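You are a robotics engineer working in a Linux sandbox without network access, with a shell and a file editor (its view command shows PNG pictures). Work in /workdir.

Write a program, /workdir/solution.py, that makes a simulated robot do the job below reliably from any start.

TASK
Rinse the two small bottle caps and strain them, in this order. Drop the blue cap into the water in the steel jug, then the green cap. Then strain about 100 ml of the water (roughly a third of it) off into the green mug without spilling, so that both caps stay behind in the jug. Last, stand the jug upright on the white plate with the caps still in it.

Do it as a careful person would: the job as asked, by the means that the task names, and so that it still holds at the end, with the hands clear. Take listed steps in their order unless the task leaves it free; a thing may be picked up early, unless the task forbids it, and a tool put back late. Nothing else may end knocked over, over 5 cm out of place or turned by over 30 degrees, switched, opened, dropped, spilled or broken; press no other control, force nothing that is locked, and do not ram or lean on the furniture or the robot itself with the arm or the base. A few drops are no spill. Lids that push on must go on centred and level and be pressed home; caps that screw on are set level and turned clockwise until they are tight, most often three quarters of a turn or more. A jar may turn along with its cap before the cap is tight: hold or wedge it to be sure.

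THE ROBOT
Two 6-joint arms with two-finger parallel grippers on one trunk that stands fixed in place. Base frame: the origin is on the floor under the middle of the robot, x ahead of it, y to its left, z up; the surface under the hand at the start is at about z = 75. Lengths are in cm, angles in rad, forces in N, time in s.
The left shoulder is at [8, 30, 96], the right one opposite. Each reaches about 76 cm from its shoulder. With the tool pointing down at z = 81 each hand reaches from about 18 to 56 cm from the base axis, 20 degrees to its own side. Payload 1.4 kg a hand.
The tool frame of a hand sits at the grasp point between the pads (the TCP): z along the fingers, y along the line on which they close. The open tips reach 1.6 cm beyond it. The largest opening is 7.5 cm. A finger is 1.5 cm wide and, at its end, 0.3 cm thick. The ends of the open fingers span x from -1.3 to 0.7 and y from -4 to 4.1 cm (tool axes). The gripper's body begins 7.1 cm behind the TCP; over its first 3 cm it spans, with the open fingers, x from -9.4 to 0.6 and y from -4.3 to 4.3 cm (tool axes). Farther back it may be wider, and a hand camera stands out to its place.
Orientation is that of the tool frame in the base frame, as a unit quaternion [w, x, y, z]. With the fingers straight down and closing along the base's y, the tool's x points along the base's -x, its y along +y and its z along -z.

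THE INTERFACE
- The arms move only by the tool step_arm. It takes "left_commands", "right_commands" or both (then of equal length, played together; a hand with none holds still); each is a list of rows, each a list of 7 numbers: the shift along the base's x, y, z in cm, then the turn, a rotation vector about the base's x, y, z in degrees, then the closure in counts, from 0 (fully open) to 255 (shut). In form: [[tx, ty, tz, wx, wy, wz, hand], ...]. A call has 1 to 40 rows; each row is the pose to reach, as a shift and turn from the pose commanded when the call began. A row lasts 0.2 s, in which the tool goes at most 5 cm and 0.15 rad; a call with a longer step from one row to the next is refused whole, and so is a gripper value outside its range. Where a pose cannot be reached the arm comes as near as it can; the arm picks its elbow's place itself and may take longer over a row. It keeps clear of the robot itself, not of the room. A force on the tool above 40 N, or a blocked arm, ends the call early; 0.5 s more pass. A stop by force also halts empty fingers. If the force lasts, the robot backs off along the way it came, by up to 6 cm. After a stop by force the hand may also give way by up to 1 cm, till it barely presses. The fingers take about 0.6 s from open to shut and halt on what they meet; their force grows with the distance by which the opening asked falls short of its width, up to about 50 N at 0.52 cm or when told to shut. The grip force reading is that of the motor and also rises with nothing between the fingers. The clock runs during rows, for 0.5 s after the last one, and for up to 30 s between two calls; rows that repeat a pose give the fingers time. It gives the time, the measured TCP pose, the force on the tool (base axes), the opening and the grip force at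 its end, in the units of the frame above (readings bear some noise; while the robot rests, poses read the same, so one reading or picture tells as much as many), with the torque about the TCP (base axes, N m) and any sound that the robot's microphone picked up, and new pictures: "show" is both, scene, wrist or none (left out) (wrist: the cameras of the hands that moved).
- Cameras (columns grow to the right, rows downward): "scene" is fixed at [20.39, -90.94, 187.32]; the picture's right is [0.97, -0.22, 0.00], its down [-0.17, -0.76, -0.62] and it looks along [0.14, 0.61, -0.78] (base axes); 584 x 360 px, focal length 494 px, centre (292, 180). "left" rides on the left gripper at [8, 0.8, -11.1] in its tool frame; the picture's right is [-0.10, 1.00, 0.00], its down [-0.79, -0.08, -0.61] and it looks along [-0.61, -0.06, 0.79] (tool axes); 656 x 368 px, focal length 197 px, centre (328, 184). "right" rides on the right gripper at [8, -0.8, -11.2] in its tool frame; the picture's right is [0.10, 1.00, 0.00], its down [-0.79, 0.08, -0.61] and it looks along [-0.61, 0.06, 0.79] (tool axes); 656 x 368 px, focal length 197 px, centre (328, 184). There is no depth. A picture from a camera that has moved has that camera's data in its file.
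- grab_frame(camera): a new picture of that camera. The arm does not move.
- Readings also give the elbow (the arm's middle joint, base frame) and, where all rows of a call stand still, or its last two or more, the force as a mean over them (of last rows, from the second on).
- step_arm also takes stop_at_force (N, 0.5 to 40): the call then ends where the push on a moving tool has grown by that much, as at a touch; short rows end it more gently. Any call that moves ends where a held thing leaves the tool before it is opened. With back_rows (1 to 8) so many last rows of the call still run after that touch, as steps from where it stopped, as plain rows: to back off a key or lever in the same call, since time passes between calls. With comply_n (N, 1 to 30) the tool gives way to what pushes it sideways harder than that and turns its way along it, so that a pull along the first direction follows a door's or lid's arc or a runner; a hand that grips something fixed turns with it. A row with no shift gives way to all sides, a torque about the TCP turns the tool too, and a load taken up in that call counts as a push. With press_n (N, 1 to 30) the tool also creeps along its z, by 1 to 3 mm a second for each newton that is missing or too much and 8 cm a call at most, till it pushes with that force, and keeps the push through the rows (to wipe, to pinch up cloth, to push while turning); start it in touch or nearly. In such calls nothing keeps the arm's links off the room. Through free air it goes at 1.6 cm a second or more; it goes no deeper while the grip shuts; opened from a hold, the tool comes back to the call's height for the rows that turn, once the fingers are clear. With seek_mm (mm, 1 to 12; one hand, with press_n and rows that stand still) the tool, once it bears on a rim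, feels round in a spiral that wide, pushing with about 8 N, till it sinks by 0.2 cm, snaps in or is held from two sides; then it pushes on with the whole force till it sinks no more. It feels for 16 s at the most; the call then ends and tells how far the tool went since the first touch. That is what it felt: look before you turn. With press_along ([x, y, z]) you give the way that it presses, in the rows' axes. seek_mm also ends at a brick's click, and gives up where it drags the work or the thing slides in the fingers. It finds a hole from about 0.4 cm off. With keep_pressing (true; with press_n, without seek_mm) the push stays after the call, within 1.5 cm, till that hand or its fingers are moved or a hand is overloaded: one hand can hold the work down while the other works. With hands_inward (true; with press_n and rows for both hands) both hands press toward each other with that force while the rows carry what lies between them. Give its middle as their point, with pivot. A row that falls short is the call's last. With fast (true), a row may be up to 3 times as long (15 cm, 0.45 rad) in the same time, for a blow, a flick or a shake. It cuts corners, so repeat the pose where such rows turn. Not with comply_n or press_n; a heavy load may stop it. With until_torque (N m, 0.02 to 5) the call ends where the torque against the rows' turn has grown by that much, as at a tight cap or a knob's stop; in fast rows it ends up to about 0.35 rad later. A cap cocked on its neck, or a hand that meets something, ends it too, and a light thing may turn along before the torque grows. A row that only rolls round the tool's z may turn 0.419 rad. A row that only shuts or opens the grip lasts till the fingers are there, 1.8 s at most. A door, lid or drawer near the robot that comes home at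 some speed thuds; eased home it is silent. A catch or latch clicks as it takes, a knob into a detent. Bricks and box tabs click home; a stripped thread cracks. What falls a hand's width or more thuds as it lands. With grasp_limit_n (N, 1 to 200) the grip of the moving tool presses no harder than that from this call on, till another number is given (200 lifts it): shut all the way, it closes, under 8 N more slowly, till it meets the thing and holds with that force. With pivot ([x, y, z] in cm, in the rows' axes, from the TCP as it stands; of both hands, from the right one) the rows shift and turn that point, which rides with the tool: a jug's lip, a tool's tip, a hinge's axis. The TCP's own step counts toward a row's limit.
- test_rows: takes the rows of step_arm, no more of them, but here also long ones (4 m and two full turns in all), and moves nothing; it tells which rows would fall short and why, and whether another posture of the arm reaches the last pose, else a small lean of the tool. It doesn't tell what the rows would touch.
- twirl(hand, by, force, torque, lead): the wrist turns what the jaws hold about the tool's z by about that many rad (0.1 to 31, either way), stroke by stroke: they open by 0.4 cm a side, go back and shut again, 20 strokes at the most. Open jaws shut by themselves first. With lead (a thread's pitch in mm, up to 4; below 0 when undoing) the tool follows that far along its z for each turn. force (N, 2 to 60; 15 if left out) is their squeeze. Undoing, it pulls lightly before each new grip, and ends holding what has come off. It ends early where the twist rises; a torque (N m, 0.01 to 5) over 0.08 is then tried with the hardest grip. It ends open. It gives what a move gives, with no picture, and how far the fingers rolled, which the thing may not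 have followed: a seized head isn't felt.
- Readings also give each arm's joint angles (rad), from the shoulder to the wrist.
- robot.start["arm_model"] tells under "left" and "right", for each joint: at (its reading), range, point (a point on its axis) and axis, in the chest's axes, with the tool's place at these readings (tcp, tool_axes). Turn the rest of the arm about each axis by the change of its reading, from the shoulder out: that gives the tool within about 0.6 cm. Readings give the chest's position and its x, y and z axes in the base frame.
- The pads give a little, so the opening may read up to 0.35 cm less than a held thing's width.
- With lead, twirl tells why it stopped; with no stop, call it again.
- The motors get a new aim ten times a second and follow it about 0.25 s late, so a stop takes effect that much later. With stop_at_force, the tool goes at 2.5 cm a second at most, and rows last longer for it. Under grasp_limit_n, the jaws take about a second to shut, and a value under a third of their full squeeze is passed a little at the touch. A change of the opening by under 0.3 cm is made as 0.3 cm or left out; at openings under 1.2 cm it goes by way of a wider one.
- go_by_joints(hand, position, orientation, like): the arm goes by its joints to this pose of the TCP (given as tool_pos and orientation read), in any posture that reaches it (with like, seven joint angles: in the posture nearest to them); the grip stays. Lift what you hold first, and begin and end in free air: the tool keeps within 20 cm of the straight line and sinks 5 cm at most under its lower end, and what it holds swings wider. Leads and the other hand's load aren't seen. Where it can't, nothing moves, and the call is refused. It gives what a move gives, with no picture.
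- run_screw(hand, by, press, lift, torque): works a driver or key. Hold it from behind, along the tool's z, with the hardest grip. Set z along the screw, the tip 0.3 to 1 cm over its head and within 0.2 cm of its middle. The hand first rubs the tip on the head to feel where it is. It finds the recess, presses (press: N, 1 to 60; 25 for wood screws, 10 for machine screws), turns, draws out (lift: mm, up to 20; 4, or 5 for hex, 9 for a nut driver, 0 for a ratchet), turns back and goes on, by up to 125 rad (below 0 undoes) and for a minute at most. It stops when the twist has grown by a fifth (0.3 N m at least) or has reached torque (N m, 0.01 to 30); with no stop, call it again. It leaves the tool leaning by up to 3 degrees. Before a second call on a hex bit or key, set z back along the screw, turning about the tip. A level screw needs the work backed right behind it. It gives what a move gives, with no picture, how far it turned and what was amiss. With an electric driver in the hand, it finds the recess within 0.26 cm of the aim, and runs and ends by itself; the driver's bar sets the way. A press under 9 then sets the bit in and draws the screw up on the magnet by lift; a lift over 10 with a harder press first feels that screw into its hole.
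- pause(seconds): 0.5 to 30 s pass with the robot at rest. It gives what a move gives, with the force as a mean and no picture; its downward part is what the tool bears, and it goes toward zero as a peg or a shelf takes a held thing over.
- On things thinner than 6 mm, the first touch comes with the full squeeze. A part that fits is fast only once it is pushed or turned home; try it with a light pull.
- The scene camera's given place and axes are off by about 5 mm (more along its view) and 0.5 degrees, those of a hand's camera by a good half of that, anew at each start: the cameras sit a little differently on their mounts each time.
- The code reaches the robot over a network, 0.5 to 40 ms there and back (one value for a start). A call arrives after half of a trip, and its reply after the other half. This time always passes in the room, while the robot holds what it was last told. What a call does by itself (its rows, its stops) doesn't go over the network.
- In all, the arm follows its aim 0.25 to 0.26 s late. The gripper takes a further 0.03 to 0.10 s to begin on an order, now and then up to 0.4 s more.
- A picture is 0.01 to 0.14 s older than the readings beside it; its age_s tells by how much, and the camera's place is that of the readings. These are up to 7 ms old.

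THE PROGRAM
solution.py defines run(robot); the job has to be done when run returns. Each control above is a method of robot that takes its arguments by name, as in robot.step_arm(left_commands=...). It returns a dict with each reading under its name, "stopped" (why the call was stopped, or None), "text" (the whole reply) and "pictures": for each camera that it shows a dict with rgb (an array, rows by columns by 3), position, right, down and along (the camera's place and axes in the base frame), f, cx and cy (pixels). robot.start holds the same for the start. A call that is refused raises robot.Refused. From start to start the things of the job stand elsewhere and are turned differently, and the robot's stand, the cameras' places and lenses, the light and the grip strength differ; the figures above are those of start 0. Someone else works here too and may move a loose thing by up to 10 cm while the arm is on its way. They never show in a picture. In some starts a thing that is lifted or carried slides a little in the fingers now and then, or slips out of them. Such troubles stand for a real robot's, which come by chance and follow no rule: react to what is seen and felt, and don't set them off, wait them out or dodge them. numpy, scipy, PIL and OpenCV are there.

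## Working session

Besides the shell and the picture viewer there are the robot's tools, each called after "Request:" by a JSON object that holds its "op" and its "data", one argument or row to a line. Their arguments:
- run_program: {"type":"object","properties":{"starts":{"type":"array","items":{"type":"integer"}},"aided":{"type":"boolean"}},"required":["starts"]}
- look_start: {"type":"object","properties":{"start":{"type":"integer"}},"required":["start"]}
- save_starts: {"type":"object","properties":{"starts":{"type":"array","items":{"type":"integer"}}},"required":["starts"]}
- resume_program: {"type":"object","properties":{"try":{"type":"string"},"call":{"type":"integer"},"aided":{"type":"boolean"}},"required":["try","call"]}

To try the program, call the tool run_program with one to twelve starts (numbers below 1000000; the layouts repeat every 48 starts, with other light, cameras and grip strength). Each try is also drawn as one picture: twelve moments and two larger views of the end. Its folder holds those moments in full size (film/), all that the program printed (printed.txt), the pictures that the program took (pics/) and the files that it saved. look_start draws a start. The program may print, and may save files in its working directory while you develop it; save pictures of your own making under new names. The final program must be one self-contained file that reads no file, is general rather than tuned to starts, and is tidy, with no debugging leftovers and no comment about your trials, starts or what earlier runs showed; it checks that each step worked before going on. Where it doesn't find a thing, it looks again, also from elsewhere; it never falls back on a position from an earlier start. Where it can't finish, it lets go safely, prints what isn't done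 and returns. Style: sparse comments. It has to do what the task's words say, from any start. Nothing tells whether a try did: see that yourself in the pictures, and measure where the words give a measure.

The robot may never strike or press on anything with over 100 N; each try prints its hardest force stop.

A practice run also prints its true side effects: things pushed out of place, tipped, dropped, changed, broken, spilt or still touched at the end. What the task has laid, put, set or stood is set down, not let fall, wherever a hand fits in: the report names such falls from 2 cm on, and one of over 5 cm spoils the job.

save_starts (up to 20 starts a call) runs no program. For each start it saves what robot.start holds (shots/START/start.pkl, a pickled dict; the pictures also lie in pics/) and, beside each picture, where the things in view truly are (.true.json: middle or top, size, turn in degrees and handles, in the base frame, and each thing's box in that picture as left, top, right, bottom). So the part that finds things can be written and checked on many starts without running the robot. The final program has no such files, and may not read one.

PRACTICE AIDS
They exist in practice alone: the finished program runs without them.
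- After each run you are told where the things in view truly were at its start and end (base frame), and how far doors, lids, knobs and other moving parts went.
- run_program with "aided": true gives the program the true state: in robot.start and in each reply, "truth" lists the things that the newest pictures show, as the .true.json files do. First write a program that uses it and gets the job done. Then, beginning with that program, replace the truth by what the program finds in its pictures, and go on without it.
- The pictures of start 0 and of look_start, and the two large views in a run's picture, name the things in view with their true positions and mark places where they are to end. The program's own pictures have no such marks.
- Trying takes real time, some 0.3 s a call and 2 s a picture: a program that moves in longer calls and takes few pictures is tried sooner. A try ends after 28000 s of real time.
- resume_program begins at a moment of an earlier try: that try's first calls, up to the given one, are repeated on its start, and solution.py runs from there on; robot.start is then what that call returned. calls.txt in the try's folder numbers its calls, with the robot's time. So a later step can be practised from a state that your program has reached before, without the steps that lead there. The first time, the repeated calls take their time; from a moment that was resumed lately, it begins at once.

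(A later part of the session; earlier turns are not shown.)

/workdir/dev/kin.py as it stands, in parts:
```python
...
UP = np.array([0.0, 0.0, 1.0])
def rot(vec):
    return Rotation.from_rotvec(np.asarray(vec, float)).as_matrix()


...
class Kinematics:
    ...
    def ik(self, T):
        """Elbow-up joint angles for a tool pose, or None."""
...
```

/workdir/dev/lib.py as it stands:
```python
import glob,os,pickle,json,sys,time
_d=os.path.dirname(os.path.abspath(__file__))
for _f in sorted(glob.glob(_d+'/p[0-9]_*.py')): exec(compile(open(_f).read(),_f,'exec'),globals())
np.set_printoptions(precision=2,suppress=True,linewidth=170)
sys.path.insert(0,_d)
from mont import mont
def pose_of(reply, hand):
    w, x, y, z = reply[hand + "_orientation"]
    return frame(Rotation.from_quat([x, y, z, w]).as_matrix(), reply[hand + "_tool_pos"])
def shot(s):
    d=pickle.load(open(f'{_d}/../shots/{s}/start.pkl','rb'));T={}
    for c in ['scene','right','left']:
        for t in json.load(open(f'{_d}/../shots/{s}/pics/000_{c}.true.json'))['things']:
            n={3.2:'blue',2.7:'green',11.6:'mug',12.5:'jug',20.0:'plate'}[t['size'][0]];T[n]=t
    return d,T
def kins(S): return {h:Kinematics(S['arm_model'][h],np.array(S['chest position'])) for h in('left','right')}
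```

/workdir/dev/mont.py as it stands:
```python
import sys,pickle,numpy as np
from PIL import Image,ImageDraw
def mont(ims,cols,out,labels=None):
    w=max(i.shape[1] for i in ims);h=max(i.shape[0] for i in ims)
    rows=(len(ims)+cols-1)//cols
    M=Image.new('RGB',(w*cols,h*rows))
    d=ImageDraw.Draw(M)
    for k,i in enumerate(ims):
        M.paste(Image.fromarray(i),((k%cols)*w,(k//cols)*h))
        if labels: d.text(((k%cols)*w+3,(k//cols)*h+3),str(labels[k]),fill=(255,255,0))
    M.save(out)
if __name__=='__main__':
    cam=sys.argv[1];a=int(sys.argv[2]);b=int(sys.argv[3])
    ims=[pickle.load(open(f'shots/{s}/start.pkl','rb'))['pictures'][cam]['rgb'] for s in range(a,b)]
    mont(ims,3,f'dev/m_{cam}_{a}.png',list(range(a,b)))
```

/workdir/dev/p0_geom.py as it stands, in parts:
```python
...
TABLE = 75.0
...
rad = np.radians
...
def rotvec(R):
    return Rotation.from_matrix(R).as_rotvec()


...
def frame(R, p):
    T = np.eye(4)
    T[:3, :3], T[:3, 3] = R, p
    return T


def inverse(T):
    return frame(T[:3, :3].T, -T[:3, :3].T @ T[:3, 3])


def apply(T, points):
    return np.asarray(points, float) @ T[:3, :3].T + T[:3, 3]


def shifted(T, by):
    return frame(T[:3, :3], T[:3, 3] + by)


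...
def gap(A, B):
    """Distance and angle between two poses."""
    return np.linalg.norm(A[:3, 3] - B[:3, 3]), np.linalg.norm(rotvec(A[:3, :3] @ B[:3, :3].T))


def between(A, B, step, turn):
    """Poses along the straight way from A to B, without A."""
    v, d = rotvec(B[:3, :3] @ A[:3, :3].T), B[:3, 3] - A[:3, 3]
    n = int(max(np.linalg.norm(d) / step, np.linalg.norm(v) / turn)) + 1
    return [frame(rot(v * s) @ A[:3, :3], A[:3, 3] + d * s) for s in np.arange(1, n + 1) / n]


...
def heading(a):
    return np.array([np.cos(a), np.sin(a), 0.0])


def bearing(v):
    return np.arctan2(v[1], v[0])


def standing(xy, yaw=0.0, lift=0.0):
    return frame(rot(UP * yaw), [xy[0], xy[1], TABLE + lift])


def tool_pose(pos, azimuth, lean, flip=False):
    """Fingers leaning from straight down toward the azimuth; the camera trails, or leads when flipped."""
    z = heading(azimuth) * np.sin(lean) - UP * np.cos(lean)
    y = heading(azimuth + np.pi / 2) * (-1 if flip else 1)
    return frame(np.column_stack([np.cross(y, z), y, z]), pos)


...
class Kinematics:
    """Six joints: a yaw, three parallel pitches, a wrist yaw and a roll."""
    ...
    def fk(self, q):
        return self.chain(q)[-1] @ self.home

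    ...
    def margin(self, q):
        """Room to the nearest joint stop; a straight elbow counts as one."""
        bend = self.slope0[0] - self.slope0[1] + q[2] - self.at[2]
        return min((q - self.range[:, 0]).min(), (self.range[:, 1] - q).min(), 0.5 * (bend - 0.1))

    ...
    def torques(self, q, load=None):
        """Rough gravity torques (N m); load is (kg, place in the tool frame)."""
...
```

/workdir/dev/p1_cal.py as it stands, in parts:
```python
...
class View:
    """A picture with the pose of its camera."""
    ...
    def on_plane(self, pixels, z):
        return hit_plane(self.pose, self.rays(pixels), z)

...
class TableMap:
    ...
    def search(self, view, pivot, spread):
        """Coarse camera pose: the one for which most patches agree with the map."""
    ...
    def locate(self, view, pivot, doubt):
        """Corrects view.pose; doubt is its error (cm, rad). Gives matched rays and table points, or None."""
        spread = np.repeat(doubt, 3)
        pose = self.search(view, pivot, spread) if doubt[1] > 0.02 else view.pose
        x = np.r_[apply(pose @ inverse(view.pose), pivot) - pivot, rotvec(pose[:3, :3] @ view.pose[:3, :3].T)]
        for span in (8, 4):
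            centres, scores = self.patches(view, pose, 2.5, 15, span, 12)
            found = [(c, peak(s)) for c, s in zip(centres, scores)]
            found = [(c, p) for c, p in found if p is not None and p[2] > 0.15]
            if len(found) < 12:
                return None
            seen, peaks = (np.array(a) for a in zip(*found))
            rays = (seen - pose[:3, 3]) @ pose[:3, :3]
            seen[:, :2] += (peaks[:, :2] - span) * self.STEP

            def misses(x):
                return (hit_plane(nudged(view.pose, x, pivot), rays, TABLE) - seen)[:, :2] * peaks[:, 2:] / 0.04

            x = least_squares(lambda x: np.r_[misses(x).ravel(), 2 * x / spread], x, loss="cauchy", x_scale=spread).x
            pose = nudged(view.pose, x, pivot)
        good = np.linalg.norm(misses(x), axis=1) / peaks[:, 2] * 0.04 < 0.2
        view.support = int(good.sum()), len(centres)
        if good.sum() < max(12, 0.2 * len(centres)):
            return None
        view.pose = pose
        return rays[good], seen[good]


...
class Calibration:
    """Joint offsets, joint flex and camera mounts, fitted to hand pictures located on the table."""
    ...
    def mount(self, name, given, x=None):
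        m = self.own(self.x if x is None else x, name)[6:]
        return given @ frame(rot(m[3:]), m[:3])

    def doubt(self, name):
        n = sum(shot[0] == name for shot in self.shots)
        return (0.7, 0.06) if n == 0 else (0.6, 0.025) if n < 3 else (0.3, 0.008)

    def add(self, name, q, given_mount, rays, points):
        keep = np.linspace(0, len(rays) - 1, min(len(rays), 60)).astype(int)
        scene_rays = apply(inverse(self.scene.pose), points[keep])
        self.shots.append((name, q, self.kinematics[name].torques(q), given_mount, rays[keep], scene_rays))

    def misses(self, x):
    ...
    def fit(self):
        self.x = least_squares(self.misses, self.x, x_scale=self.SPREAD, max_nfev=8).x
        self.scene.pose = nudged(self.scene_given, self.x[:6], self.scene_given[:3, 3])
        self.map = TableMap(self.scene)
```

View /workdir/dev/v.png

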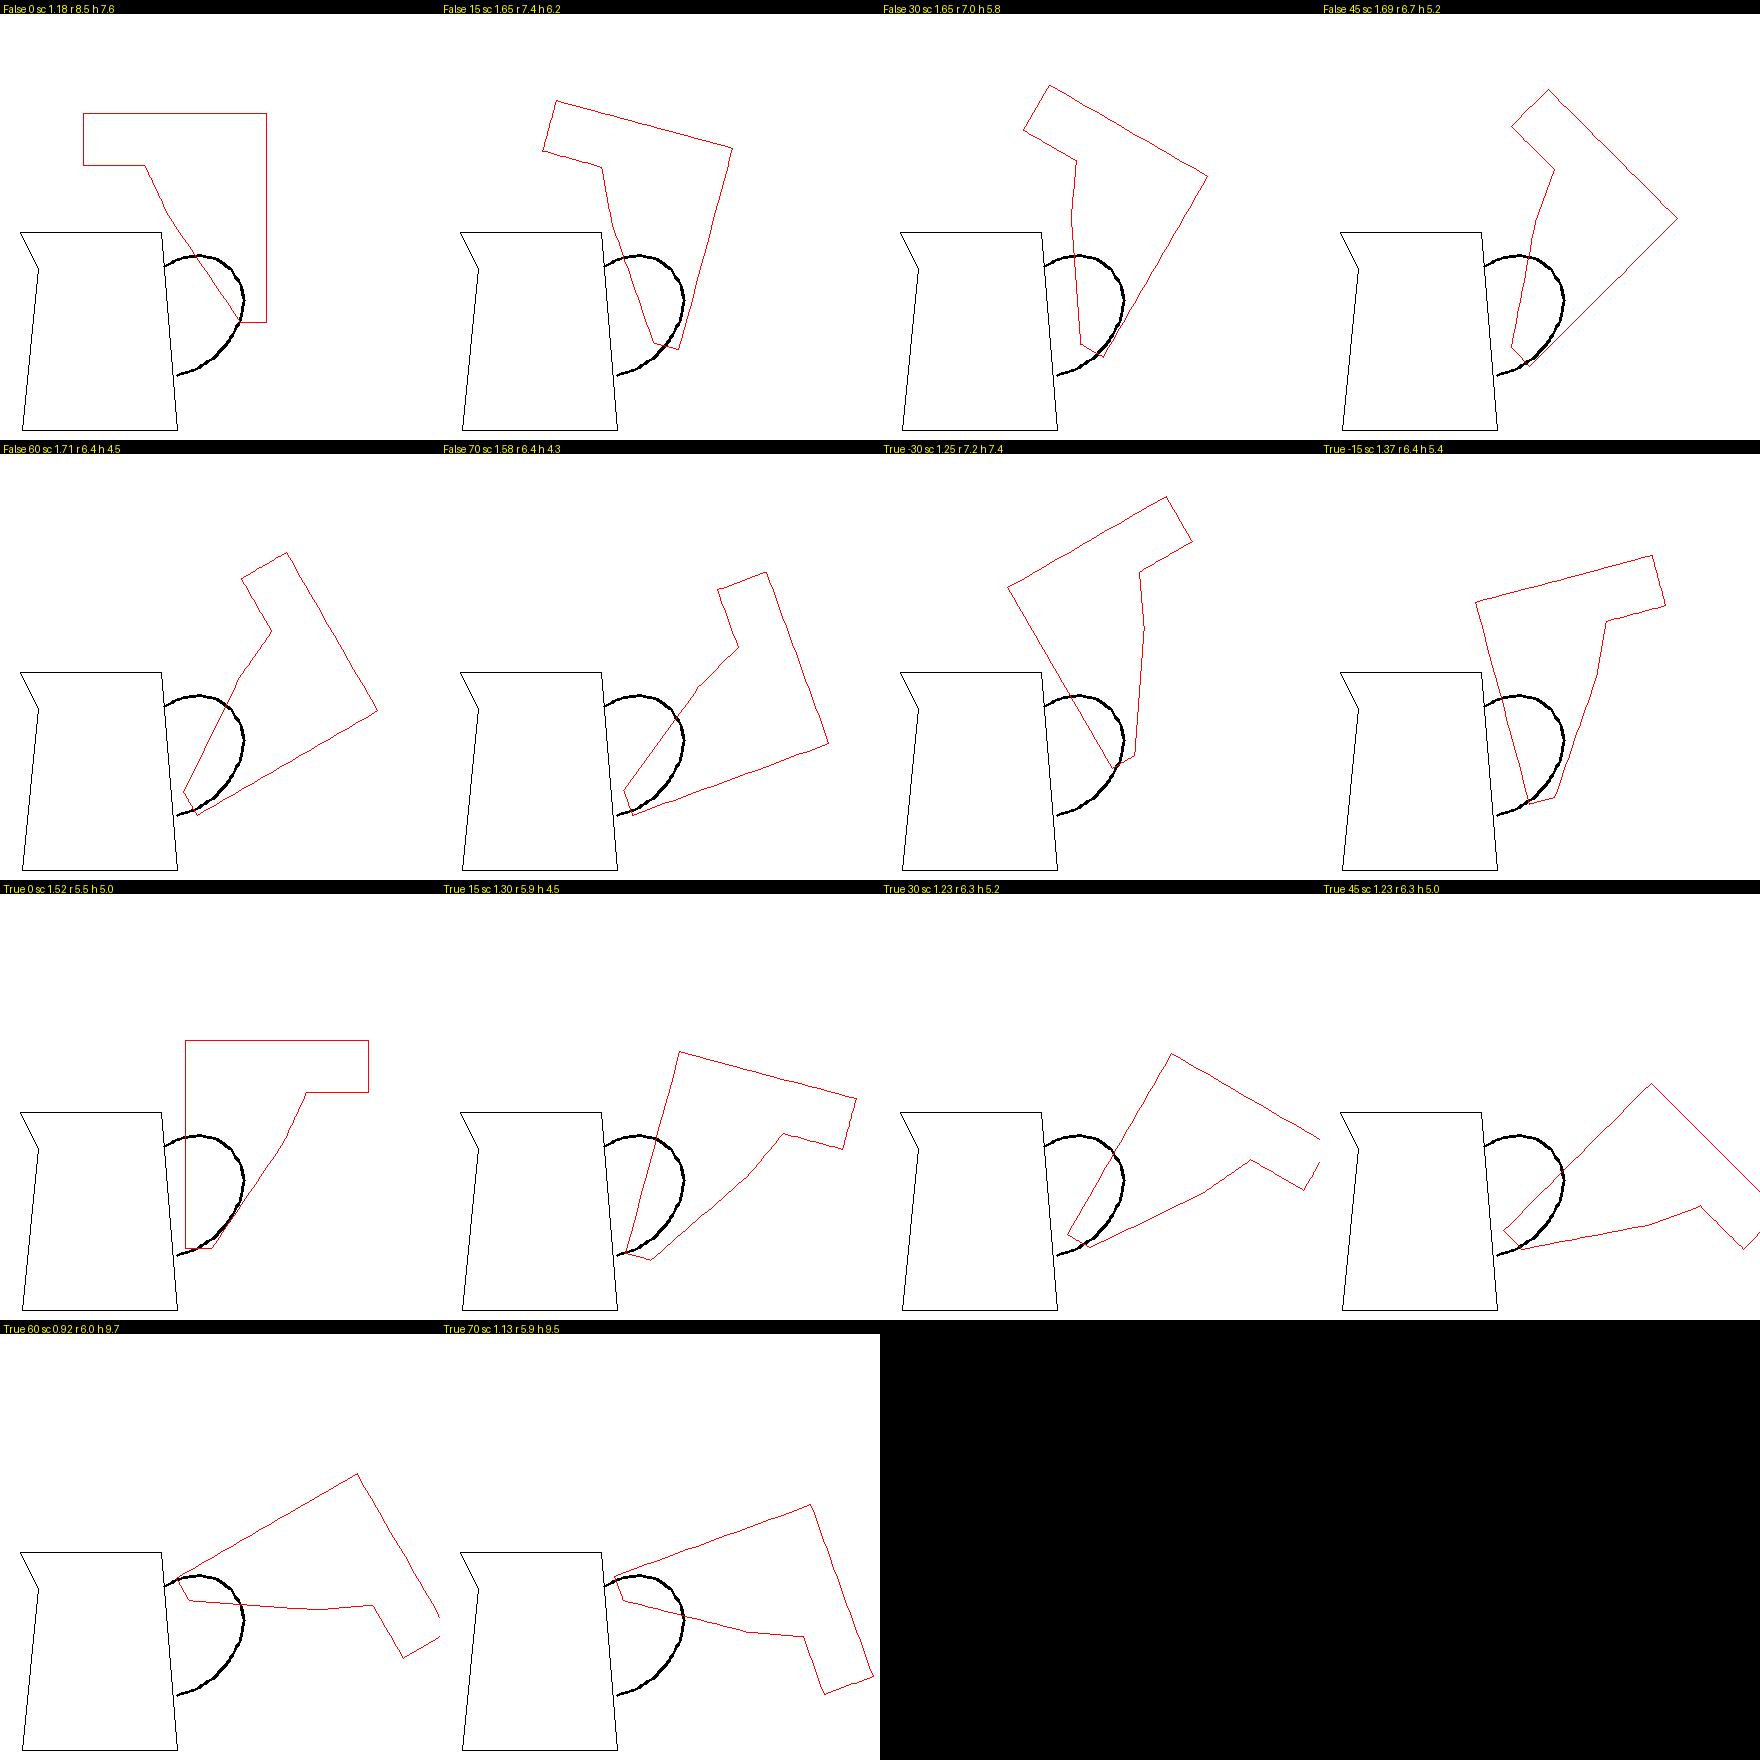

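```bash
cd /workdir; cat > dev/t9.py <<'E'
import sys;sys.path.insert(0,'dev')
from lib import *
g=np.arange(-4.4,4.4,.1);X,Y,Z=np.meshgrid(g,g,np.arange(0.25,11,.1),indexing='ij')
ins=np.hypot(X,Y)<np.maximum(4.2-0.09*Z,3.35)
for h in(3,4,5,6,7,8): print('h',h,(ins&(Z<h)).sum()*1e-3,end='; ')
print()
for t in range(35,85,5): print(t,round((ins&((X+4.3)*np.sin(rad(t))+(Z-11)*np.cos(rad(t))<0)).sum()*1e-3),end='; ')
print()
d,T=shot(0);K=kins(d)['right']
GR=[(False,15,7.4,6.2),(False,30,7,5.8),(False,45,6.7,5.2),(False,55,6.5,4.8),(True,-15,6.4,5.4),(True,0,5.7,5),(True,15,5.9,4.5),(True,30,6.3,5.2),(True,45,6.3,5.2),(True,55,6.2,7),(True,70,5.9,9.5)]
def ok(T):
    q=K.ik(T);return q is not None and K.margin(q)>0.08
for fl,a,r,h in GR:
    G=tool_pose([r,0,h],np.pi,rad(a),fl);s=''
    for D in(35,40,45,50,55,60,65,70):
        m=K.base+[D,0,0];good=[]
        for az in range(0,181,10):
            u=heading(rad(az));fine=True
            for t,back,z in((0,5,87.5),(25,3,89),(45,1.5,88),(60,1.5,87.3),(72,1.5,87)):
                J=frame(rot(UP*(rad(az)+np.pi))@rot([0,-rad(t),0]),[0,0,0]);J[:3,3]=m-u*back+UP*z-J[:3,:3]@[-4.4,0,11]
                fine&=ok(J@G)
            if fine: good.append(az)
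        s+=f' {D}:{good[0]}-{good[-1]}' if good else ''
    s+='  | stand:'
    for D in(30,40,50,55,60,65,70,75,78):
        good=[az for az in range(0,181,10) if all(ok(standing(K.base+[D,0,0],rad(az)+np.pi,l)@G) for l in(0,4))]
        s+=f' {D}:{good[0]}-{good[-1]}' if good else ''
    print(fl,a,s)
E
python3 dev/t9.py
```

```text
h 3 144.76; h 4 192.15800000000002; h 5 237.392; h 6 280.50600000000003; h 7 321.56; h 8 360.634; 
35 357; 40 333; 45 303; 50 265; 55 217; 60 169; 65 123; 70 84; 75 50; 80 23; 
False 15  35:80-80 45:90-90  | stand: 30:0-90 40:0-100 50:0-80 55:0-60 60:0-20
False 30  40:80-80  | stand: 30:0-80 40:0-90 50:0-80 55:0-60 60:0-50 65:0-20
False 45  35:60-60 40:70-70  | stand: 30:20-70 40:0-80 50:0-80 55:0-70 60:0-60 65:0-40 70:0-20
False 55  35:30-50 40:50-60  | stand: 30:30-60 40:0-70 50:0-70 55:0-70 60:0-60 65:0-50 70:0-40 75:0-10
True -15  35:110-180 40:110-140 45:110-110  | stand: 30:60-180 40:60-180 50:70-100
True 0  35:90-140 40:90-110 45:100-100  | stand: 30:50-180 40:60-180 50:60-90 55:60-60
True 15  35:80-110 40:90-100 45:90-90  | stand: 30:50-180 40:50-120 50:60-80 55:60-70
True 30  35:80-90 40:80-90  | stand: 30:40-120 40:50-100 50:50-80 55:60-70 60:60-60
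True 45  35:60-80 40:70-80  | stand: 30:40-100 40:50-90 50:50-70 55:60-70 60:60-60
True 55  35:60-70 40:60-70  | stand: 30:30-90 40:50-80 50:60-70 55:60-70 60:60-60
True 70  35:60-60 40:60-60 45:60-60  | stand: 30:40-70 40:50-70 50:60-70 55:60-60 60:60-60
```

```bash
cd /workdir; cat > dev/t10.py <<'E'
import sys;sys.path.insert(0,'dev')
from lib import *
d,T=shot(0);K=kins(d)['right']
def ok(T):
    q=K.ik(T);return q is not None and K.margin(q)>0.08
def spans(g):
    if not g: return ''
    o=[];s=g[0]
    for a,b in zip(g,g[1:]+[999]):
        if b-a>10:o.append(f'{s}..{a}');s=b
    return ','.join(o)
def table(G,sk):
    s=''
    for D in(35,40,45,50,55,60,65,70):
        m=K.base+[D,0,0];good=[]
        for az in range(-180,180,10):
            u=heading(rad(az));fine=True
            for t,back,z in((0,6,87.5),(25,3,89),(45,1.5,88),(60,1.5,87.3),(70,1.5,87)):
                J=frame(rot(UP*(rad(az)+np.pi))@rot([0,-rad(t),0])@rot(UP*rad(sk)),[0,0,0]);J[:3,3]=m-u*back+UP*z-J[:3,:3]@[-4.4,0,11]
                fine&=ok(J@G)
                if not fine:break
            if fine: good.append(az)
        s+=f' {D}:{spans(good)}' if good else ''
    return s
def stand(G):
    s=''
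    for D in(30,40,50,55,60,65,70,75):
        good=[az for az in range(-180,180,10) if all(ok(standing(K.base+[D,0,0],rad(az)+np.pi,l)@G) for l in(0,4))]
        s+=f' {D}:{spans(good)}' if good else ''
    return s
for fl,a,r,h in [(False,30,7,5.8),(False,55,6.5,4.8),(True,0,5.7,5),(True,45,6.3,5.2)]:
    for sk in(20,35):
        print('edge',fl,a,'skew',sk,table(tool_pose([r,0,h],np.pi,rad(a),fl),sk))
for a in(30,45,55,65):
    G=tool_pose([7.6,0,7],np.pi/2,rad(a),False)
    print('loop',a,table(G,0),'\n      stand',stand(G))
E
python3 dev/t10.py
```

```text
edge False 30 skew 20  35:-90..-60 40:-100..-60 45:-100..-70 50:-90..-80
edge False 30 skew 35  35:-110..-50 40:-110..-60 45:-110..-60 50:-100..-70 55:-90..-70
edge False 55 skew 20  35:-70..-40 40:-80..-40 45:-80..-30 50:-80..-40 55:-80..-60
edge False 55 skew 35  35:-90..-60 40:-90..-50 45:-100..-40 50:-100..-40 55:-90..-40 60:-90..-50 65:-80..-80
edge True 0 skew 20  35:-150..-100,90..120 40:-130..-100,90..100 45:-110..-100
edge True 0 skew 35  35:-160..-110,90..110 40:-140..-100 45:-120..-100 50:-110..-100
edge True 45 skew 20  35:-100..-70 40:-90..-70 45:-90..-70 50:-80..-80 55:-80..-80
edge True 45 skew 35  35:-110..-80 40:-110..-80 45:-100..-80 50:-100..-80 55:-90..-80 60:-90..-80
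loop 30  35:70..160 40:70..140 45:70..120 50:70..100 55:80..90 
      stand  30:-180..-170,0..170 40:-180..-170,-10..170 50:-10..130 55:0..110 60:20..80
loop 45  35:50..160 40:50..140 45:60..130 50:60..120 55:60..110 60:70..90 65:80..80 
      stand  30:-180..-180,10..170 40:-180..-180,0..170 50:0..150 55:0..130 60:10..110 65:30..90
loop 55  35:60..160 40:50..150 45:50..140 50:50..120 55:50..110 60:50..100 65:60..90 
      stand  30:20..40,80..170 40:10..170 50:10..150 55:10..140 60:10..120 65:30..110 70:40..80
loop 65  35:70..160 40:50..150 45:40..140 50:40..130 55:40..120 60:40..110 65:50..100 70:60..90 
      stand  30:20..30,100..160 40:20..170 50:10..150 55:10..140 60:20..130 65:20..120 70:30..100
```

```bash
cd /workdir; cat > dev/xcell.py <<'E'
import pickle, time


def read_pose(reply, name):
    w, x, y, z = reply[name + "_orientation"]
    return frame(Rotation.from_quat([x, y, z, w]).as_matrix(), reply[name + "_tool_pos"])


class Cell:
    def __init__(self, robot):
        self.robot, self.last = robot, robot.start
        self.kin = {h: Kinematics(robot.start["arm_model"][h], np.array(robot.start["chest position"])) for h in ("left", "right")}
        self.cal = None
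        self.arms = {h: Arm(self, h) for h in ("left", "right")}
        self.log = []
        self.truth = {}
        self.note(robot.start)

    def note(self, reply):
        for t in reply.get("truth", []):
            self.truth[{3.2: 'blue', 2.7: 'green', 11.6: 'mug', 12.5: 'jug', 20.0: 'plate'}.get(t['size'][0], t["name"])] = t

    def scene(self, tag="scene"):
        r = self.robot.grab_frame(camera="scene")
        self.note(r)
        v = View(r["pictures"]["scene"])
        if self.cal:
            v.pose = self.cal.scene.pose
        self.keep(tag, v)
        return v

    def keep(self, tag, v):
        self.log.append(dict(tag=tag, rgb=v.rgb.astype(np.uint8), pose=v.pose, f=v.f, centre=v.centre, time=self.last["time"], truth=dict(self.truth),
                             tools={h: a.pose for h, a in self.arms.items()}))

    def save(self):
        pickle.dump(self.log, open("log.pkl", "wb"))


class Arm:
    def __init__(self, cell, name):
        self.cell, self.name, self.kin = cell, name, cell.kin[name]
        self.closure, self.load = 0, None
        self.given_mount = inverse(self.read) @ View(cell.last["pictures"][name]).pose

    def reading(self, what):
        return self.cell.last[self.name + "_" + what]

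    @property
    def read(self):
        return read_pose(self.cell.last, self.name)

    @property
    def q(self):
        return np.array(self.reading("joint angles"))[Kinematics.JOINTS]

    def bias(self, q):
        return self.cell.cal.bias(self.name, self.kin.torques(q, self.load)) if self.cell.cal else np.zeros(6)

    @property
    def pose(self):
        return self.kin.fk(self.q + self.bias(self.q))

    def to_read(self, T):
        q = self.kin.ik(T)
        return self.kin.fk(q - self.bias(q))

    def play(self, poses, **kw):
        base = self.kin.fk(self.q)
        poses = [self.to_read(T) for T in poses]
        while poses:
            part, poses = poses[:40], poses[40:]
            rows = [[*map(float, T[:3, 3] - base[:3, 3]), *map(float, np.degrees(rotvec(T[:3, :3] @ base[:3, :3].T))), self.closure] for T in part]
            self.cell.last = self.cell.robot.step_arm(**{self.name + "_commands": rows}, **kw)
            if self.cell.last["stopped"]:
                print("stopped", self.cell.last["stopped"])
                return False
            base = part[-1]
        return True

    def line(self, T, step=2.5, turn=0.1, **kw):
        return self.play(between(self.pose, T, step, turn) + [T], **kw)

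    def joints(self, T):
        q0, q1 = self.q + self.bias(self.q), self.kin.ik(T)
        n = int(np.abs(q1 - q0).sum() / 0.11) + 2
        return self.play([self.kin.fk(q0 + (q1 - q0) * s) for s in np.arange(1, n + 1) / n] + [T])

    def settle(self, T, tol=0.12):
        for i in range(4):
            d, a = gap(self.pose, T)
            if d < tol and a < tol / 12:
                break
            self.line(T)
        print("  settle", i, np.round(self.pose[:3, 3] - T[:3, 3], 2), round(np.degrees(gap(self.pose, T)[1]), 2))

    def jaws(self, width, n=4, **kw):
        self.closure = int(round(255 * (1 - width / 7.5)))
        self.cell.last = self.cell.robot.step_arm(**{self.name + "_commands": [[0] * 6 + [self.closure]] * n}, **kw)
        print("  jaws", width, self.reading("gripper_width"), self.reading("grip_force"), self.reading("force"))

    def look(self, tag="look", learn=False, locate=True):
        r = self.cell.robot.grab_frame(camera=self.name)
        self.cell.note(r)
        v = View(r["pictures"][self.name])
        cal = self.cell.cal
        guess = v.pose = self.pose @ cal.mount(self.name, self.given_mount)
        v.support = None
        if locate:
            found = cal.map.locate(v, self.pose[:3, 3], cal.doubt(self.name))
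            P = self.pose[:3, 3]
            print("  look", tag, self.name, bool(found), v.support, np.round(apply(v.pose @ inverse(guess), P) - P, 2), np.round(np.degrees(rotvec(v.pose[:3, :3] @ guess[:3, :3].T)), 2))
            if found and learn:
                cal.add(self.name, self.q, self.given_mount, *found)
                cal.fit()
        self.cell.keep(tag, v)
        return v

    def polar(self, radius, inward, z):
        s = -1 if self.name == "left" else 1
        return self.kin.base + heading(rad(inward) * s) * radius + UP * z

    def park(self):
        s = -1 if self.name == "left" else 1
        self.joints(tool_pose(self.polar(28, -50, 100), rad(-50) * s, 0))


def calibrate(cell):
    for a in cell.arms.values():
        a.line(shifted(a.pose, UP * 11))
        a.park()
    cell.cal = Calibration(cell.kin, cell.scene())
    for a in cell.arms.values():
        s = -1 if a.name == "left" else 1
        for radius, inward, z, az, lean, flip in [(36, 15, 98, 15, 0, 0), (38, 35, 97, -60, 5, 0), (38, 30, 97, 125, 0, 0), (55, 35, 98, 35, 35, 0), (42, 50, 96, 110, 30, 0), (45, 10, 96, -40, 30, 0)]:
            T = tool_pose(a.polar(radius, inward, z), rad(az) * s, rad(lean), flip)
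            a.joints(T)
            t0 = time.time()
            a.look("cal", learn=True)
            print("   margin", round(a.kin.margin(a.kin.ik(T)), 2), "cpu", round(time.time() - t0, 1))
        a.park()
    x = cell.cal.x
    print("scene", np.round(x[:3], 2), np.round(np.degrees(x[3:6]), 2), "flex", np.round(np.degrees(x[6:9]), 2))
    for o in (9, 21):
        print(np.round(np.degrees(x[o:o + 6]), 2), np.round(x[o + 6:o + 9], 2), np.round(np.degrees(x[o + 9:o + 12]), 2))


def gaze(arm, target, dist=24, off=30, az=None):
    """Pose with the camera looking at target from off degrees off vertical"""
    best = None
    for a in (np.arange(0, 360, 15) if az is None else [az]):
        eye = target + dist * (heading(rad(a)) * np.sin(rad(off)) + UP * np.cos(rad(off)))
        for ta in np.arange(0, 360, 15):
            for lean in (0, 15, 30, 45):
                T = tool_pose([0, 0, 0], rad(ta), rad(lean))
                T[:3, 3] = eye - T[:3, :3] @ arm.given_mount[:3, 3]
                d = apply(inverse(T @ arm.given_mount), target)
                u = d[:2] / d[2] * 197
                if d[2] < 0 or not (-140 < u[1] < -60 and abs(u[0]) < 150) or T[2, 3] < 92:
                    continue
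                q = arm.kin.ik(T)
                if q is None:
                    continue
                m = min(arm.kin.margin(q), 0.3) - abs(u[0]) / 3000
                if best is None or m > best[0]:
                    best = m, T
    return best[1]
E
cat > dev/x2.py <<'E'
def run(robot):
    cell = Cell(robot)
    try:
        go(cell)
    finally:
        cell.save()


def go(cell):
    L, R = cell.arms["left"], cell.arms["right"]
    calibrate(cell)
    jug = cell.truth["jug"]
    J = standing(jug["centre"], rad(jug["yaw"]))
    L.joints(gaze(L, J[:3, 3] + UP * 11)); L.look("jug0")
    for name, a in (("blue", L), ("green", L)):
        c = np.array(cell.truth[name]["centre"])
        az = bearing(c - a.kin.base)
        T = tool_pose([c[0], c[1], TABLE + 1.6 + 0.3], az, 0)
        a.joints(shifted(T, UP * 18))
        a.line(shifted(T, UP * 4)); a.settle(shifted(T, UP * 4))
        a.look("pre " + name)
        a.line(shifted(T, UP * 0.6), step=1); a.settle(T)
        a.jaws(0, grasp_limit_n=12)
        a.line(shifted(T, UP * 15))
        a.look("held " + name)
        print(cell.truth[name], a.reading("gripper_width"))
        D = tool_pose(J[:3, 3] + UP * 12.5, bearing(J[:3, 3] - a.kin.base), 0)
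        a.line(shifted(D, UP * 4)); a.settle(shifted(D, UP * 4)); a.line(D, step=1); a.settle(D)
        a.jaws(4.2)
        print(cell.last["text"][-300:])
        a.line(shifted(D, UP * 8))
        a.jaws(7.5, grasp_limit_n=200)
        a.look("dropped " + name)
        print(cell.truth[name])
    L.joints(gaze(L, J[:3, 3] + UP * 11)); L.look("jug1")
    G = tool_pose([7.5, 0, 7], -np.pi / 2, rad(62))
    for sgn in (1, -1):
        G = tool_pose([7.5, 0, 7], sgn * np.pi / 2, rad(62))
        G = shifted(G, -G[:3, 2] * 0.3)
        q = L.kin.ik(J @ G)
        if q is not None and L.kin.margin(q) > 0.05:
            break
    print("sgn", sgn)
    T = J @ G
    pre = shifted(T, -T[:3, 2] * 5)
    L.jaws(3.0)
    L.joints(shifted(pre, UP * 14)); L.line(pre); L.settle(pre)
    R.joints(gaze(R, J[:3, 3] + UP * 9, 26, 40, -100)); R.look("obs pre")
    L.look("pre handle", locate=False)
    L.line(T, step=0.7); L.settle(T)
    R.look("obs in"); L.look("in handle", locate=False)
    print(cell.truth["jug"])
    L.jaws(0, n=6)
    R.look("obs closed")
    print(cell.truth["jug"])
    L.line(shifted(T, UP * 4), step=0.7); L.settle(shifted(T, UP * 4))
    R.look("obs lifted"); L.look("lifted", locate=False)
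    print(cell.truth["jug"], L.reading("gripper_width"), L.reading("force"), L.reading("moment"))
    cell.robot.pause(seconds=8)
    cell.scene()
    print(cell.truth["jug"])
E
cat dev/p0_geom.py dev/p1_cal.py dev/xcell.py dev/x2.py > solution.py
cat > dev/v.py <<'E'
import sys,pickle,glob;sys.path.insert(0,'dev')
import numpy as np,cv2
from mont import mont
run=glob.glob(f'runs/{int(sys.argv[1]):03d}_*')[0]
L=pickle.load(open(run+'/log.pkl','rb'))
sel=eval(sys.argv[2]) if len(sys.argv)>2 else range(len(L))
ims=[np.clip(L[i]['rgb']*1.3,0,255).astype(np.uint8) for i in sel];lab=[f"{i} {L[i]['tag']}" for i in sel]
mont(ims,int(sys.argv[3]) if len(sys.argv)>3 else 3,'dev/v.png',lab)
E
```

```text
(no output)
```

Request:
{"op": "run_program", "data": {
  "starts": [6],
  "aided": true
}}

```text
start 6: the program crashed; ended at 144 s after 57 calls; force stops 0; side effects: none; picture: runs/005_start6/film.png
truly, at the start (base frame, cm): lid middle [37.0, 19.1, 75.6], turned -90.0 degrees; steel milk jug middle [42.5, 4.1, 80.5], turned -153.0 degrees; lid middle [31.0, -1.9, 75.5], turned -90.0 degrees; mug middle [50.0, -16.6, 79.7], turned -89.0 degrees; side plate middle [58.4, 37.9, 76.0], turned -142.0 degrees
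truly, at the end (base frame, cm): lid middle [35.4, 19.7, 75.6], turned -55.0 degrees; steel milk jug middle [42.5, 4.0, 80.5], turned -156.0 degrees; lid middle [31.0, -1.9, 75.5], turned -90.0 degrees; mug middle [50.0, -16.6, 79.7], turned -89.0 degrees; side plate middle [58.4, 37.9, 76.0], turned -142.0 degrees
in 0.48 cpu 2.5
scene [-0.39  0.08  1.04] [-0.07 -0.18  0.59] flex [-0.28  0.1  -0.01]
[ 1.62 -0.46  1.01  0.6   2.71 -3.18] [-0.08 -0.16  0.02] [0.15 0.02 0.1 ]
[0.54 0.1  0.53 0.67 1.35 2.28] [0.16 0.21 0.27] [-0.05  0.04  0.04]
  look jug0 left False (15, 446) [-0.  0.  0.] [0. 0. 0.]
  settle 3 [0.18 0.02 0.05] 0.18
  look pre blue left False (22, 208) [0. 0. 0.] [0. 0. 0.]
  settle 2 [-0.07  0.02  0.07] 0.16
  jaws 0 0.0 40.7 [-0.1, 0.0, 2.9]
  look held blue left True (143, 545) [0. 0. 0.] [ 0. -0.  0.]
{'name': 'lid', 'centre': [35.4, 19.7, 75.6], 'size': [3.2, 3.2, 1.3], 'yaw': -55.0, 'tilt': 0, 'foot_top_z': [75.0, 76.3]} 0.0
  settle 3 [-0.15  0.07 -0.54] 0.46
  settle 3 [-0.05 -0.01 -0.35] 0.47
  jaws 4.2 4.24 0.1 [0.3, 1.4, -0.2]
width: 7.5
right_grip_force: 0.0
right_joint angles: [-0.876, 0.232, 0.0, 1.475, 1.388, 1.564, -0.024]
right_elbow: [11.21, -36.21, 121.7]
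left joints allow a turn about the tool's z of: [2.094, -1.92]
chest position: [-0.0, 0.02, 96.0]
chest axes: [[1.0, 0.0, 0.0], [0.0, 1.0, 0.0], [0.0, 0.0, 1.0]]
Traceback (most recent call last):
  File "solution.py", line 554, in run
    go(cell)
    ~~^^^^^^
  File "solution.py", line 581, in go
    a.line(shifted(D, UP * 8))
    ~~~~~~^^^^^^^^^^^^^^^^^^^^
  File "solution.py", line 465, in line
    return self.play(between(self.pose, T, step, turn) + [T], **kw)
           ~~~~~~~~~^^^^^^^^^^^^^^^^^^^^^^^^^^^^^^^^^^^^^^^^^^^^^^^
  File "solution.py", line 453, in play
    poses = [self.to_read(T) for T in poses]
             ~~~~~~~~~~~~^^^
  File "solution.py", line 449, in to_read
    return self.kin.fk(q - self.bias(q))
                           ~~~~~~~~~^^^
  File "solution.py", line 441, in bias
    return self.cell.cal.bias(self.name, self.kin.torques(q, self.load)) if self.cell.cal else np.zeros(6)
                                         ~~~~~~~~~~~~~~~~^^^^^^^^^^^^^^
  File "solution.py", line 165, in torques
    P, A, T = self.places(q)
              ~~~~~~~~~~~^^^
  File "solution.py", line 159, in places
    chain = self.chain(q)
  File "solution.py", line 121, in chain
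    for p, a, d in zip(self.point, self.axis, q - self.at):
                                              ~~^~~~~~~~~
TypeError: unsupported operand type(s) for -: 'NoneType' and 'float'
```

```bash
cd /workdir; head -32 runs/005_start6/printed.txt; python3 dev/v.py 5 "[0,1,2,3,4,5,6,13,14]"; tail -15 runs/005_start6/printed.txt | head -0; grep -n "" runs/005_start6/calls.txt | tail -22 | tr '\n' ';'
```

```text
  look cal left True (343, 577) [0.19 0.17 0.62] [ 2.4  -1.66 -5.49]
   margin 0.07 cpu 2.3
  look cal left True (313, 540) [ 0.38  0.25 -0.01] [0.07 0.38 0.12]
   margin 0.16 cpu 2.1
  look cal left True (190, 278) [ 0.29  0.02 -0.02] [ 0.94 -0.33  0.27]
   margin 0.17 cpu 5.9
  look cal left False (1, 183) [-0.  0.  0.] [0. 0. 0.]
   margin 0.26 cpu 1.8
  look cal left False (1, 182) [0. 0. 0.] [0. 0. 0.]
   margin 0.45 cpu 1.3
  look cal left False (12, 411) [-0. -0.  0.] [0. 0. 0.]
   margin 0.48 cpu 1.5
  look cal right True (201, 423) [-0.32  0.42 -0.3 ] [-1.58  0.77 -1.83]
   margin 0.08 cpu 1.6
  look cal right True (253, 323) [ 0.02 -0.37 -0.02] [-0.28 -0.09 -0.11]
   margin 0.16 cpu 2.0
  look cal right True (313, 481) [-0.08  0.17  0.02] [-0.26 -0.2   0.02]
   margin 0.17 cpu 2.0
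  look cal right False (0, 480) [0. 0. 0.] [0. 0. 0.]
   margin 0.26 cpu 1.5
  look cal right False (24, 345) [-0.  0.  0.] [0. 0. 0.]
   margin 0.45 cpu 1.5
  look cal right False (0, 56) [ 0. -0.  0.] [0. 0. 0.]
   margin 0.48 cpu 2.5
scene [-0.39  0.08  1.04] [-0.07 -0.18  0.59] flex [-0.28  0.1  -0.01]
[ 1.62 -0.46  1.01  0.6   2.71 -3.18] [-0.08 -0.16  0.02] [0.15 0.02 0.1 ]
[0.54 0.1  0.53 0.67 1.35 2.28] [0.16 0.21 0.27] [-0.05  0.04  0.04]
  look jug0 left False (15, 446) [-0.  0.  0.] [0. 0. 0.]
  settle 3 [0.18 0.02 0.05] 0.18
  look pre blue left False (22, 208) [0. 0. 0.] [0. 0. 0.]
  settle 2 [-0.07  0.02  0.07] 0.16
  jaws 0 0.0 40.7 [-0.1, 0.0, 2.9]
36:36 117.2 s step_arm;37:37 118.1 s step_arm;38:38 119.0 s step_arm;39:39 120.0 s step_arm;40:40 120.0 s grab_frame;41:41 121.7 s step_arm;42:42 122.6 s step_arm;43:43 123.5 s step_arm;44:44 129.3 s step_arm;45:45 131.2 s step_arm;46:46 131.2 s grab_frame;47:47 133.7 s step_arm;48:48 134.4 s step_arm;49:49 135.5 s step_arm;50:50 136.5 s step_arm;51:51 137.2 s step_arm;52:52 138.7 s step_arm;53:53 139.8 s step_arm;54:54 140.7 s step_arm;55:55 141.6 s step_arm;56:56 142.6 s step_arm;57:57 144.3 s step_arm;
```

View /workdir/dev/v.png

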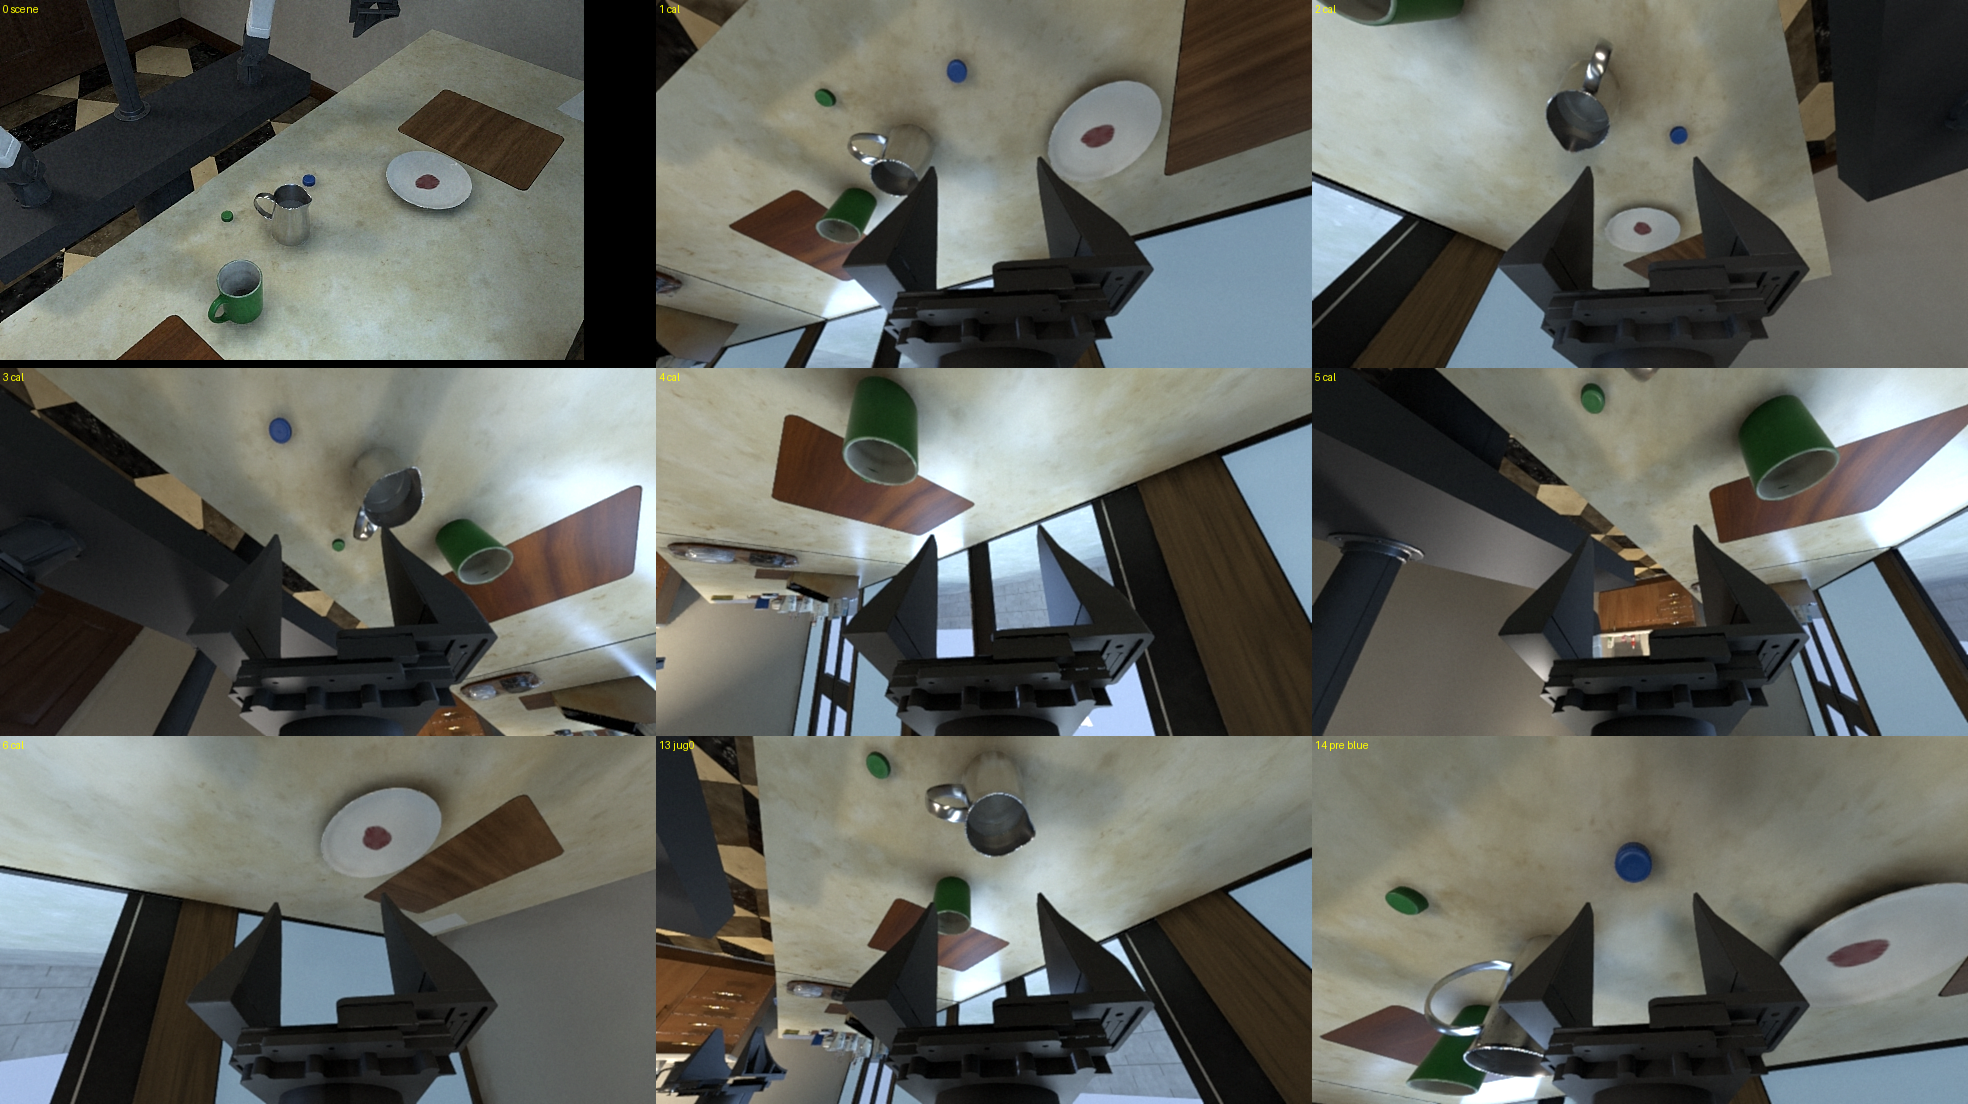

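```bash
cd /workdir; python3 - <<'E'
import re
s=open('dev/p1_cal.py').read()
s=s.replace("pose = self.search(view, pivot, spread) if doubt[1] > 0.02 else view.pose","pose = self.search(view, pivot, spread)")
s=s.replace("""            x = least_squares(lambda x: np.r_[misses(x).ravel(), 2 * x / spread], x, loss="cauchy", x_scale=spread).x
""","""            for scale in (span / 2, 1.0):
                x = least_squares(lambda x: np.r_[misses(x).ravel(), x / spread], x, loss="cauchy", f_scale=scale,
                                  x_scale=spread).x
""")
s=s.replace("return (0.7, 0.06) if n == 0 else (0.6, 0.025) if n < 3 else (0.3, 0.008)","return (1.2, 0.06) if n == 0 else (0.8, 0.03) if n < 5 else (0.4, 0.015)")
open('dev/p1_cal.py','w').write(s)
E
cat >> dev/lib.py <<'E'
from PIL import Image
def pics(run):
    d=glob.glob(f'{_d}/../runs/{int(run):03d}_*')[0];out=[]
    for f in sorted(glob.glob(d+'/pics/*.png')):
        p=json.load(open(f[:-4]+'.json'));p['rgb']=np.array(Image.open(f).convert('RGB'));n,c=os.path.basename(f)[:-4].split('_');out.append((int(n),c,p))
    return out
E
cat > dev/t11.py <<'E'
import sys;sys.path.insert(0,'dev')
from lib import *
d,T=shot(6);K=kins(d);GM={h:inverse(pose_of(d,h))@View(d['pictures'][h]).pose for h in K}
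P=[p for p in pics(int(sys.argv[1])) if p[0]>0]
cal=Calibration(K,View([p for p in P if p[1]=='scene'][0][2]))
def blue(v):
    r=v.rgb;m=(r[...,2]>1.7*r[...,0]+5)&(r[...,2]>1.3*r[...,1])
    n,l,st,c=cv2.connectedComponentsWithStats(m.astype(np.uint8))
    if n<2:return None
    return v.on_plane(c[1+np.argmax(st[1:,4])],75.7)[:2]-T['blue']['centre'][:2]
for n,h,p in P:
    if h=='scene':continue
    v=View(p);q=K[h].ik(v.pose@inverse(GM[h]));tool=K[h].fk(q+cal.bias(h,K[h].torques(q)))
    g=v.pose=tool@cal.mount(h,GM[h]);v.support=None
    f=cal.map.locate(v,tool[:3,3],cal.doubt(h))
    print(n,h,bool(f),v.support,apply(v.pose@inverse(g),tool[:3,3])-tool[:3,3],np.degrees(rotvec(v.pose[:3,:3]@g[:3,:3].T)),end=' ')
    if f: cal.add(h,q,GM[h],*f);cal.fit()
    print('blue err',blue(cal.scene))
x=cal.x
print("scene", x[:3],np.degrees(x[3:6]), "flex", np.degrees(x[6:9]))
for o in (9, 21): print(np.degrees(x[o:o + 6]),x[o + 6:o + 9],np.degrees(x[o + 9:o + 12]))
E
python3 dev/t11.py 5; python3 dev/t11.py 4 | tail -8
```

```text
9 left True (340, 576) [0.18 0.2  0.66] [ 2.42 -1.72 -5.59] blue err [-0.31  0.09]
12 left True (318, 541) [0.37 0.22 0.01] [0.18 0.44 0.17] blue err [-0.4   0.16]
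15 left True (191, 277) [ 0.31 -0.01 -0.02] [ 0.83 -0.38  0.22] blue err [-1.51  0.49]
18 left True (133, 182) [ 0.08 -0.09 -0.61] [ 0.87 -0.34 -0.24] blue err [-1.14  0.53]
21 left True (120, 178) [-0.04 -0.44 -0.06] [ 0.73 -0.36  0.28] blue err [-1.21  0.71]
24 left True (223, 407) [0.42 0.06 0.13] [-0.32  0.03 -0.05] blue err [-1.25  0.61]
28 right True (197, 417) [-0.57  0.79  0.14] [-1.52  0.08 -2.31] blue err [-1.22  0.61]
31 right True (243, 321) [-0.07 -0.47 -0.01] [-0.25  0.33 -0.  ] blue err [-1.21  0.63]
34 right True (320, 476) [0.03 0.41 0.07] [-0.56 -0.35  0.02] blue err [-1.22  0.56]
37 right True (290, 471) [ 0.07  0.22 -0.08] [-0.82 -0.26  0.15] blue err [-1.22  0.77]
40 right True (188, 343) [-0.24  0.33 -0.03] [-0.84 -0.68 -0.51] blue err [-1.23  0.61]
43 right True (46, 58) [ 0.43 -0.08 -0.21] [ 0.37 -0.32  0.41] blue err [-1.37  0.75]
48 left True (368, 454) [-0.25 -0.22 -0.25] [ 0.17 -0.46  0.25] blue err [-1.38  0.76]
56 left True (111, 196) [-0.1   0.14 -0.33] [-0.26 -0.64  0.2 ] blue err [-1.24  0.61]
64 left True (314, 541) [-0.05 -0.01 -0.14] [-0.2  -0.55  0.33] blue err [-1.25  0.57]
scene [-0.39 -0.07  0.97] [-0.04 -0.13  0.18] flex [-0.13 -0.22  0.03]
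[ 1.06 -0.61  1.72  0.54  2.86 -4.39] [-0.02  0.05 -0.18] [ 0.05 -0.03  0.07]
[ 0.84 -0.3   1.62  0.4   1.31  2.85] [ 0.04  0.54 -0.05] [ 0.11 -0.02  0.03]
108 right True (186, 330) [-0.02  0.15 -0.06] [-0.16  0.01 -0.3 ] blue err [-0.39  0.35]
113 right True (291, 491) [-0.1   0.09  0.1 ] [-0.31  0.04 -0.18] blue err [-0.38  0.37]
116 right True (213, 307) [-0.1   0.02  0.1 ] [-0.13 -0.1  -0.26] blue err [-0.36  0.37]
120 right True (288, 456) [ 0.06  0.07 -0.01] [-0.11 -0.14 -0.3 ] blue err [-0.35  0.34]
123 right True (181, 272) [-0.    0.04  0.07] [-0.23 -0.   -0.21] blue err [-0.36  0.33]
scene [-0.15 -0.26  0.98] [-0.05 -0.38  0.02] flex [-0.11 -0.16  0.  ]
[ 0.75  0.07 -1.01  1.82  2.76 -4.82] [-0.22 -0.28  0.5 ] [0.19 0.16 0.28]
[ 0.28  0.57 -1.61  2.33  1.38  2.23] [ 0.13 -0.07  0.66] [-0.02 -0.02 -0.01]
```

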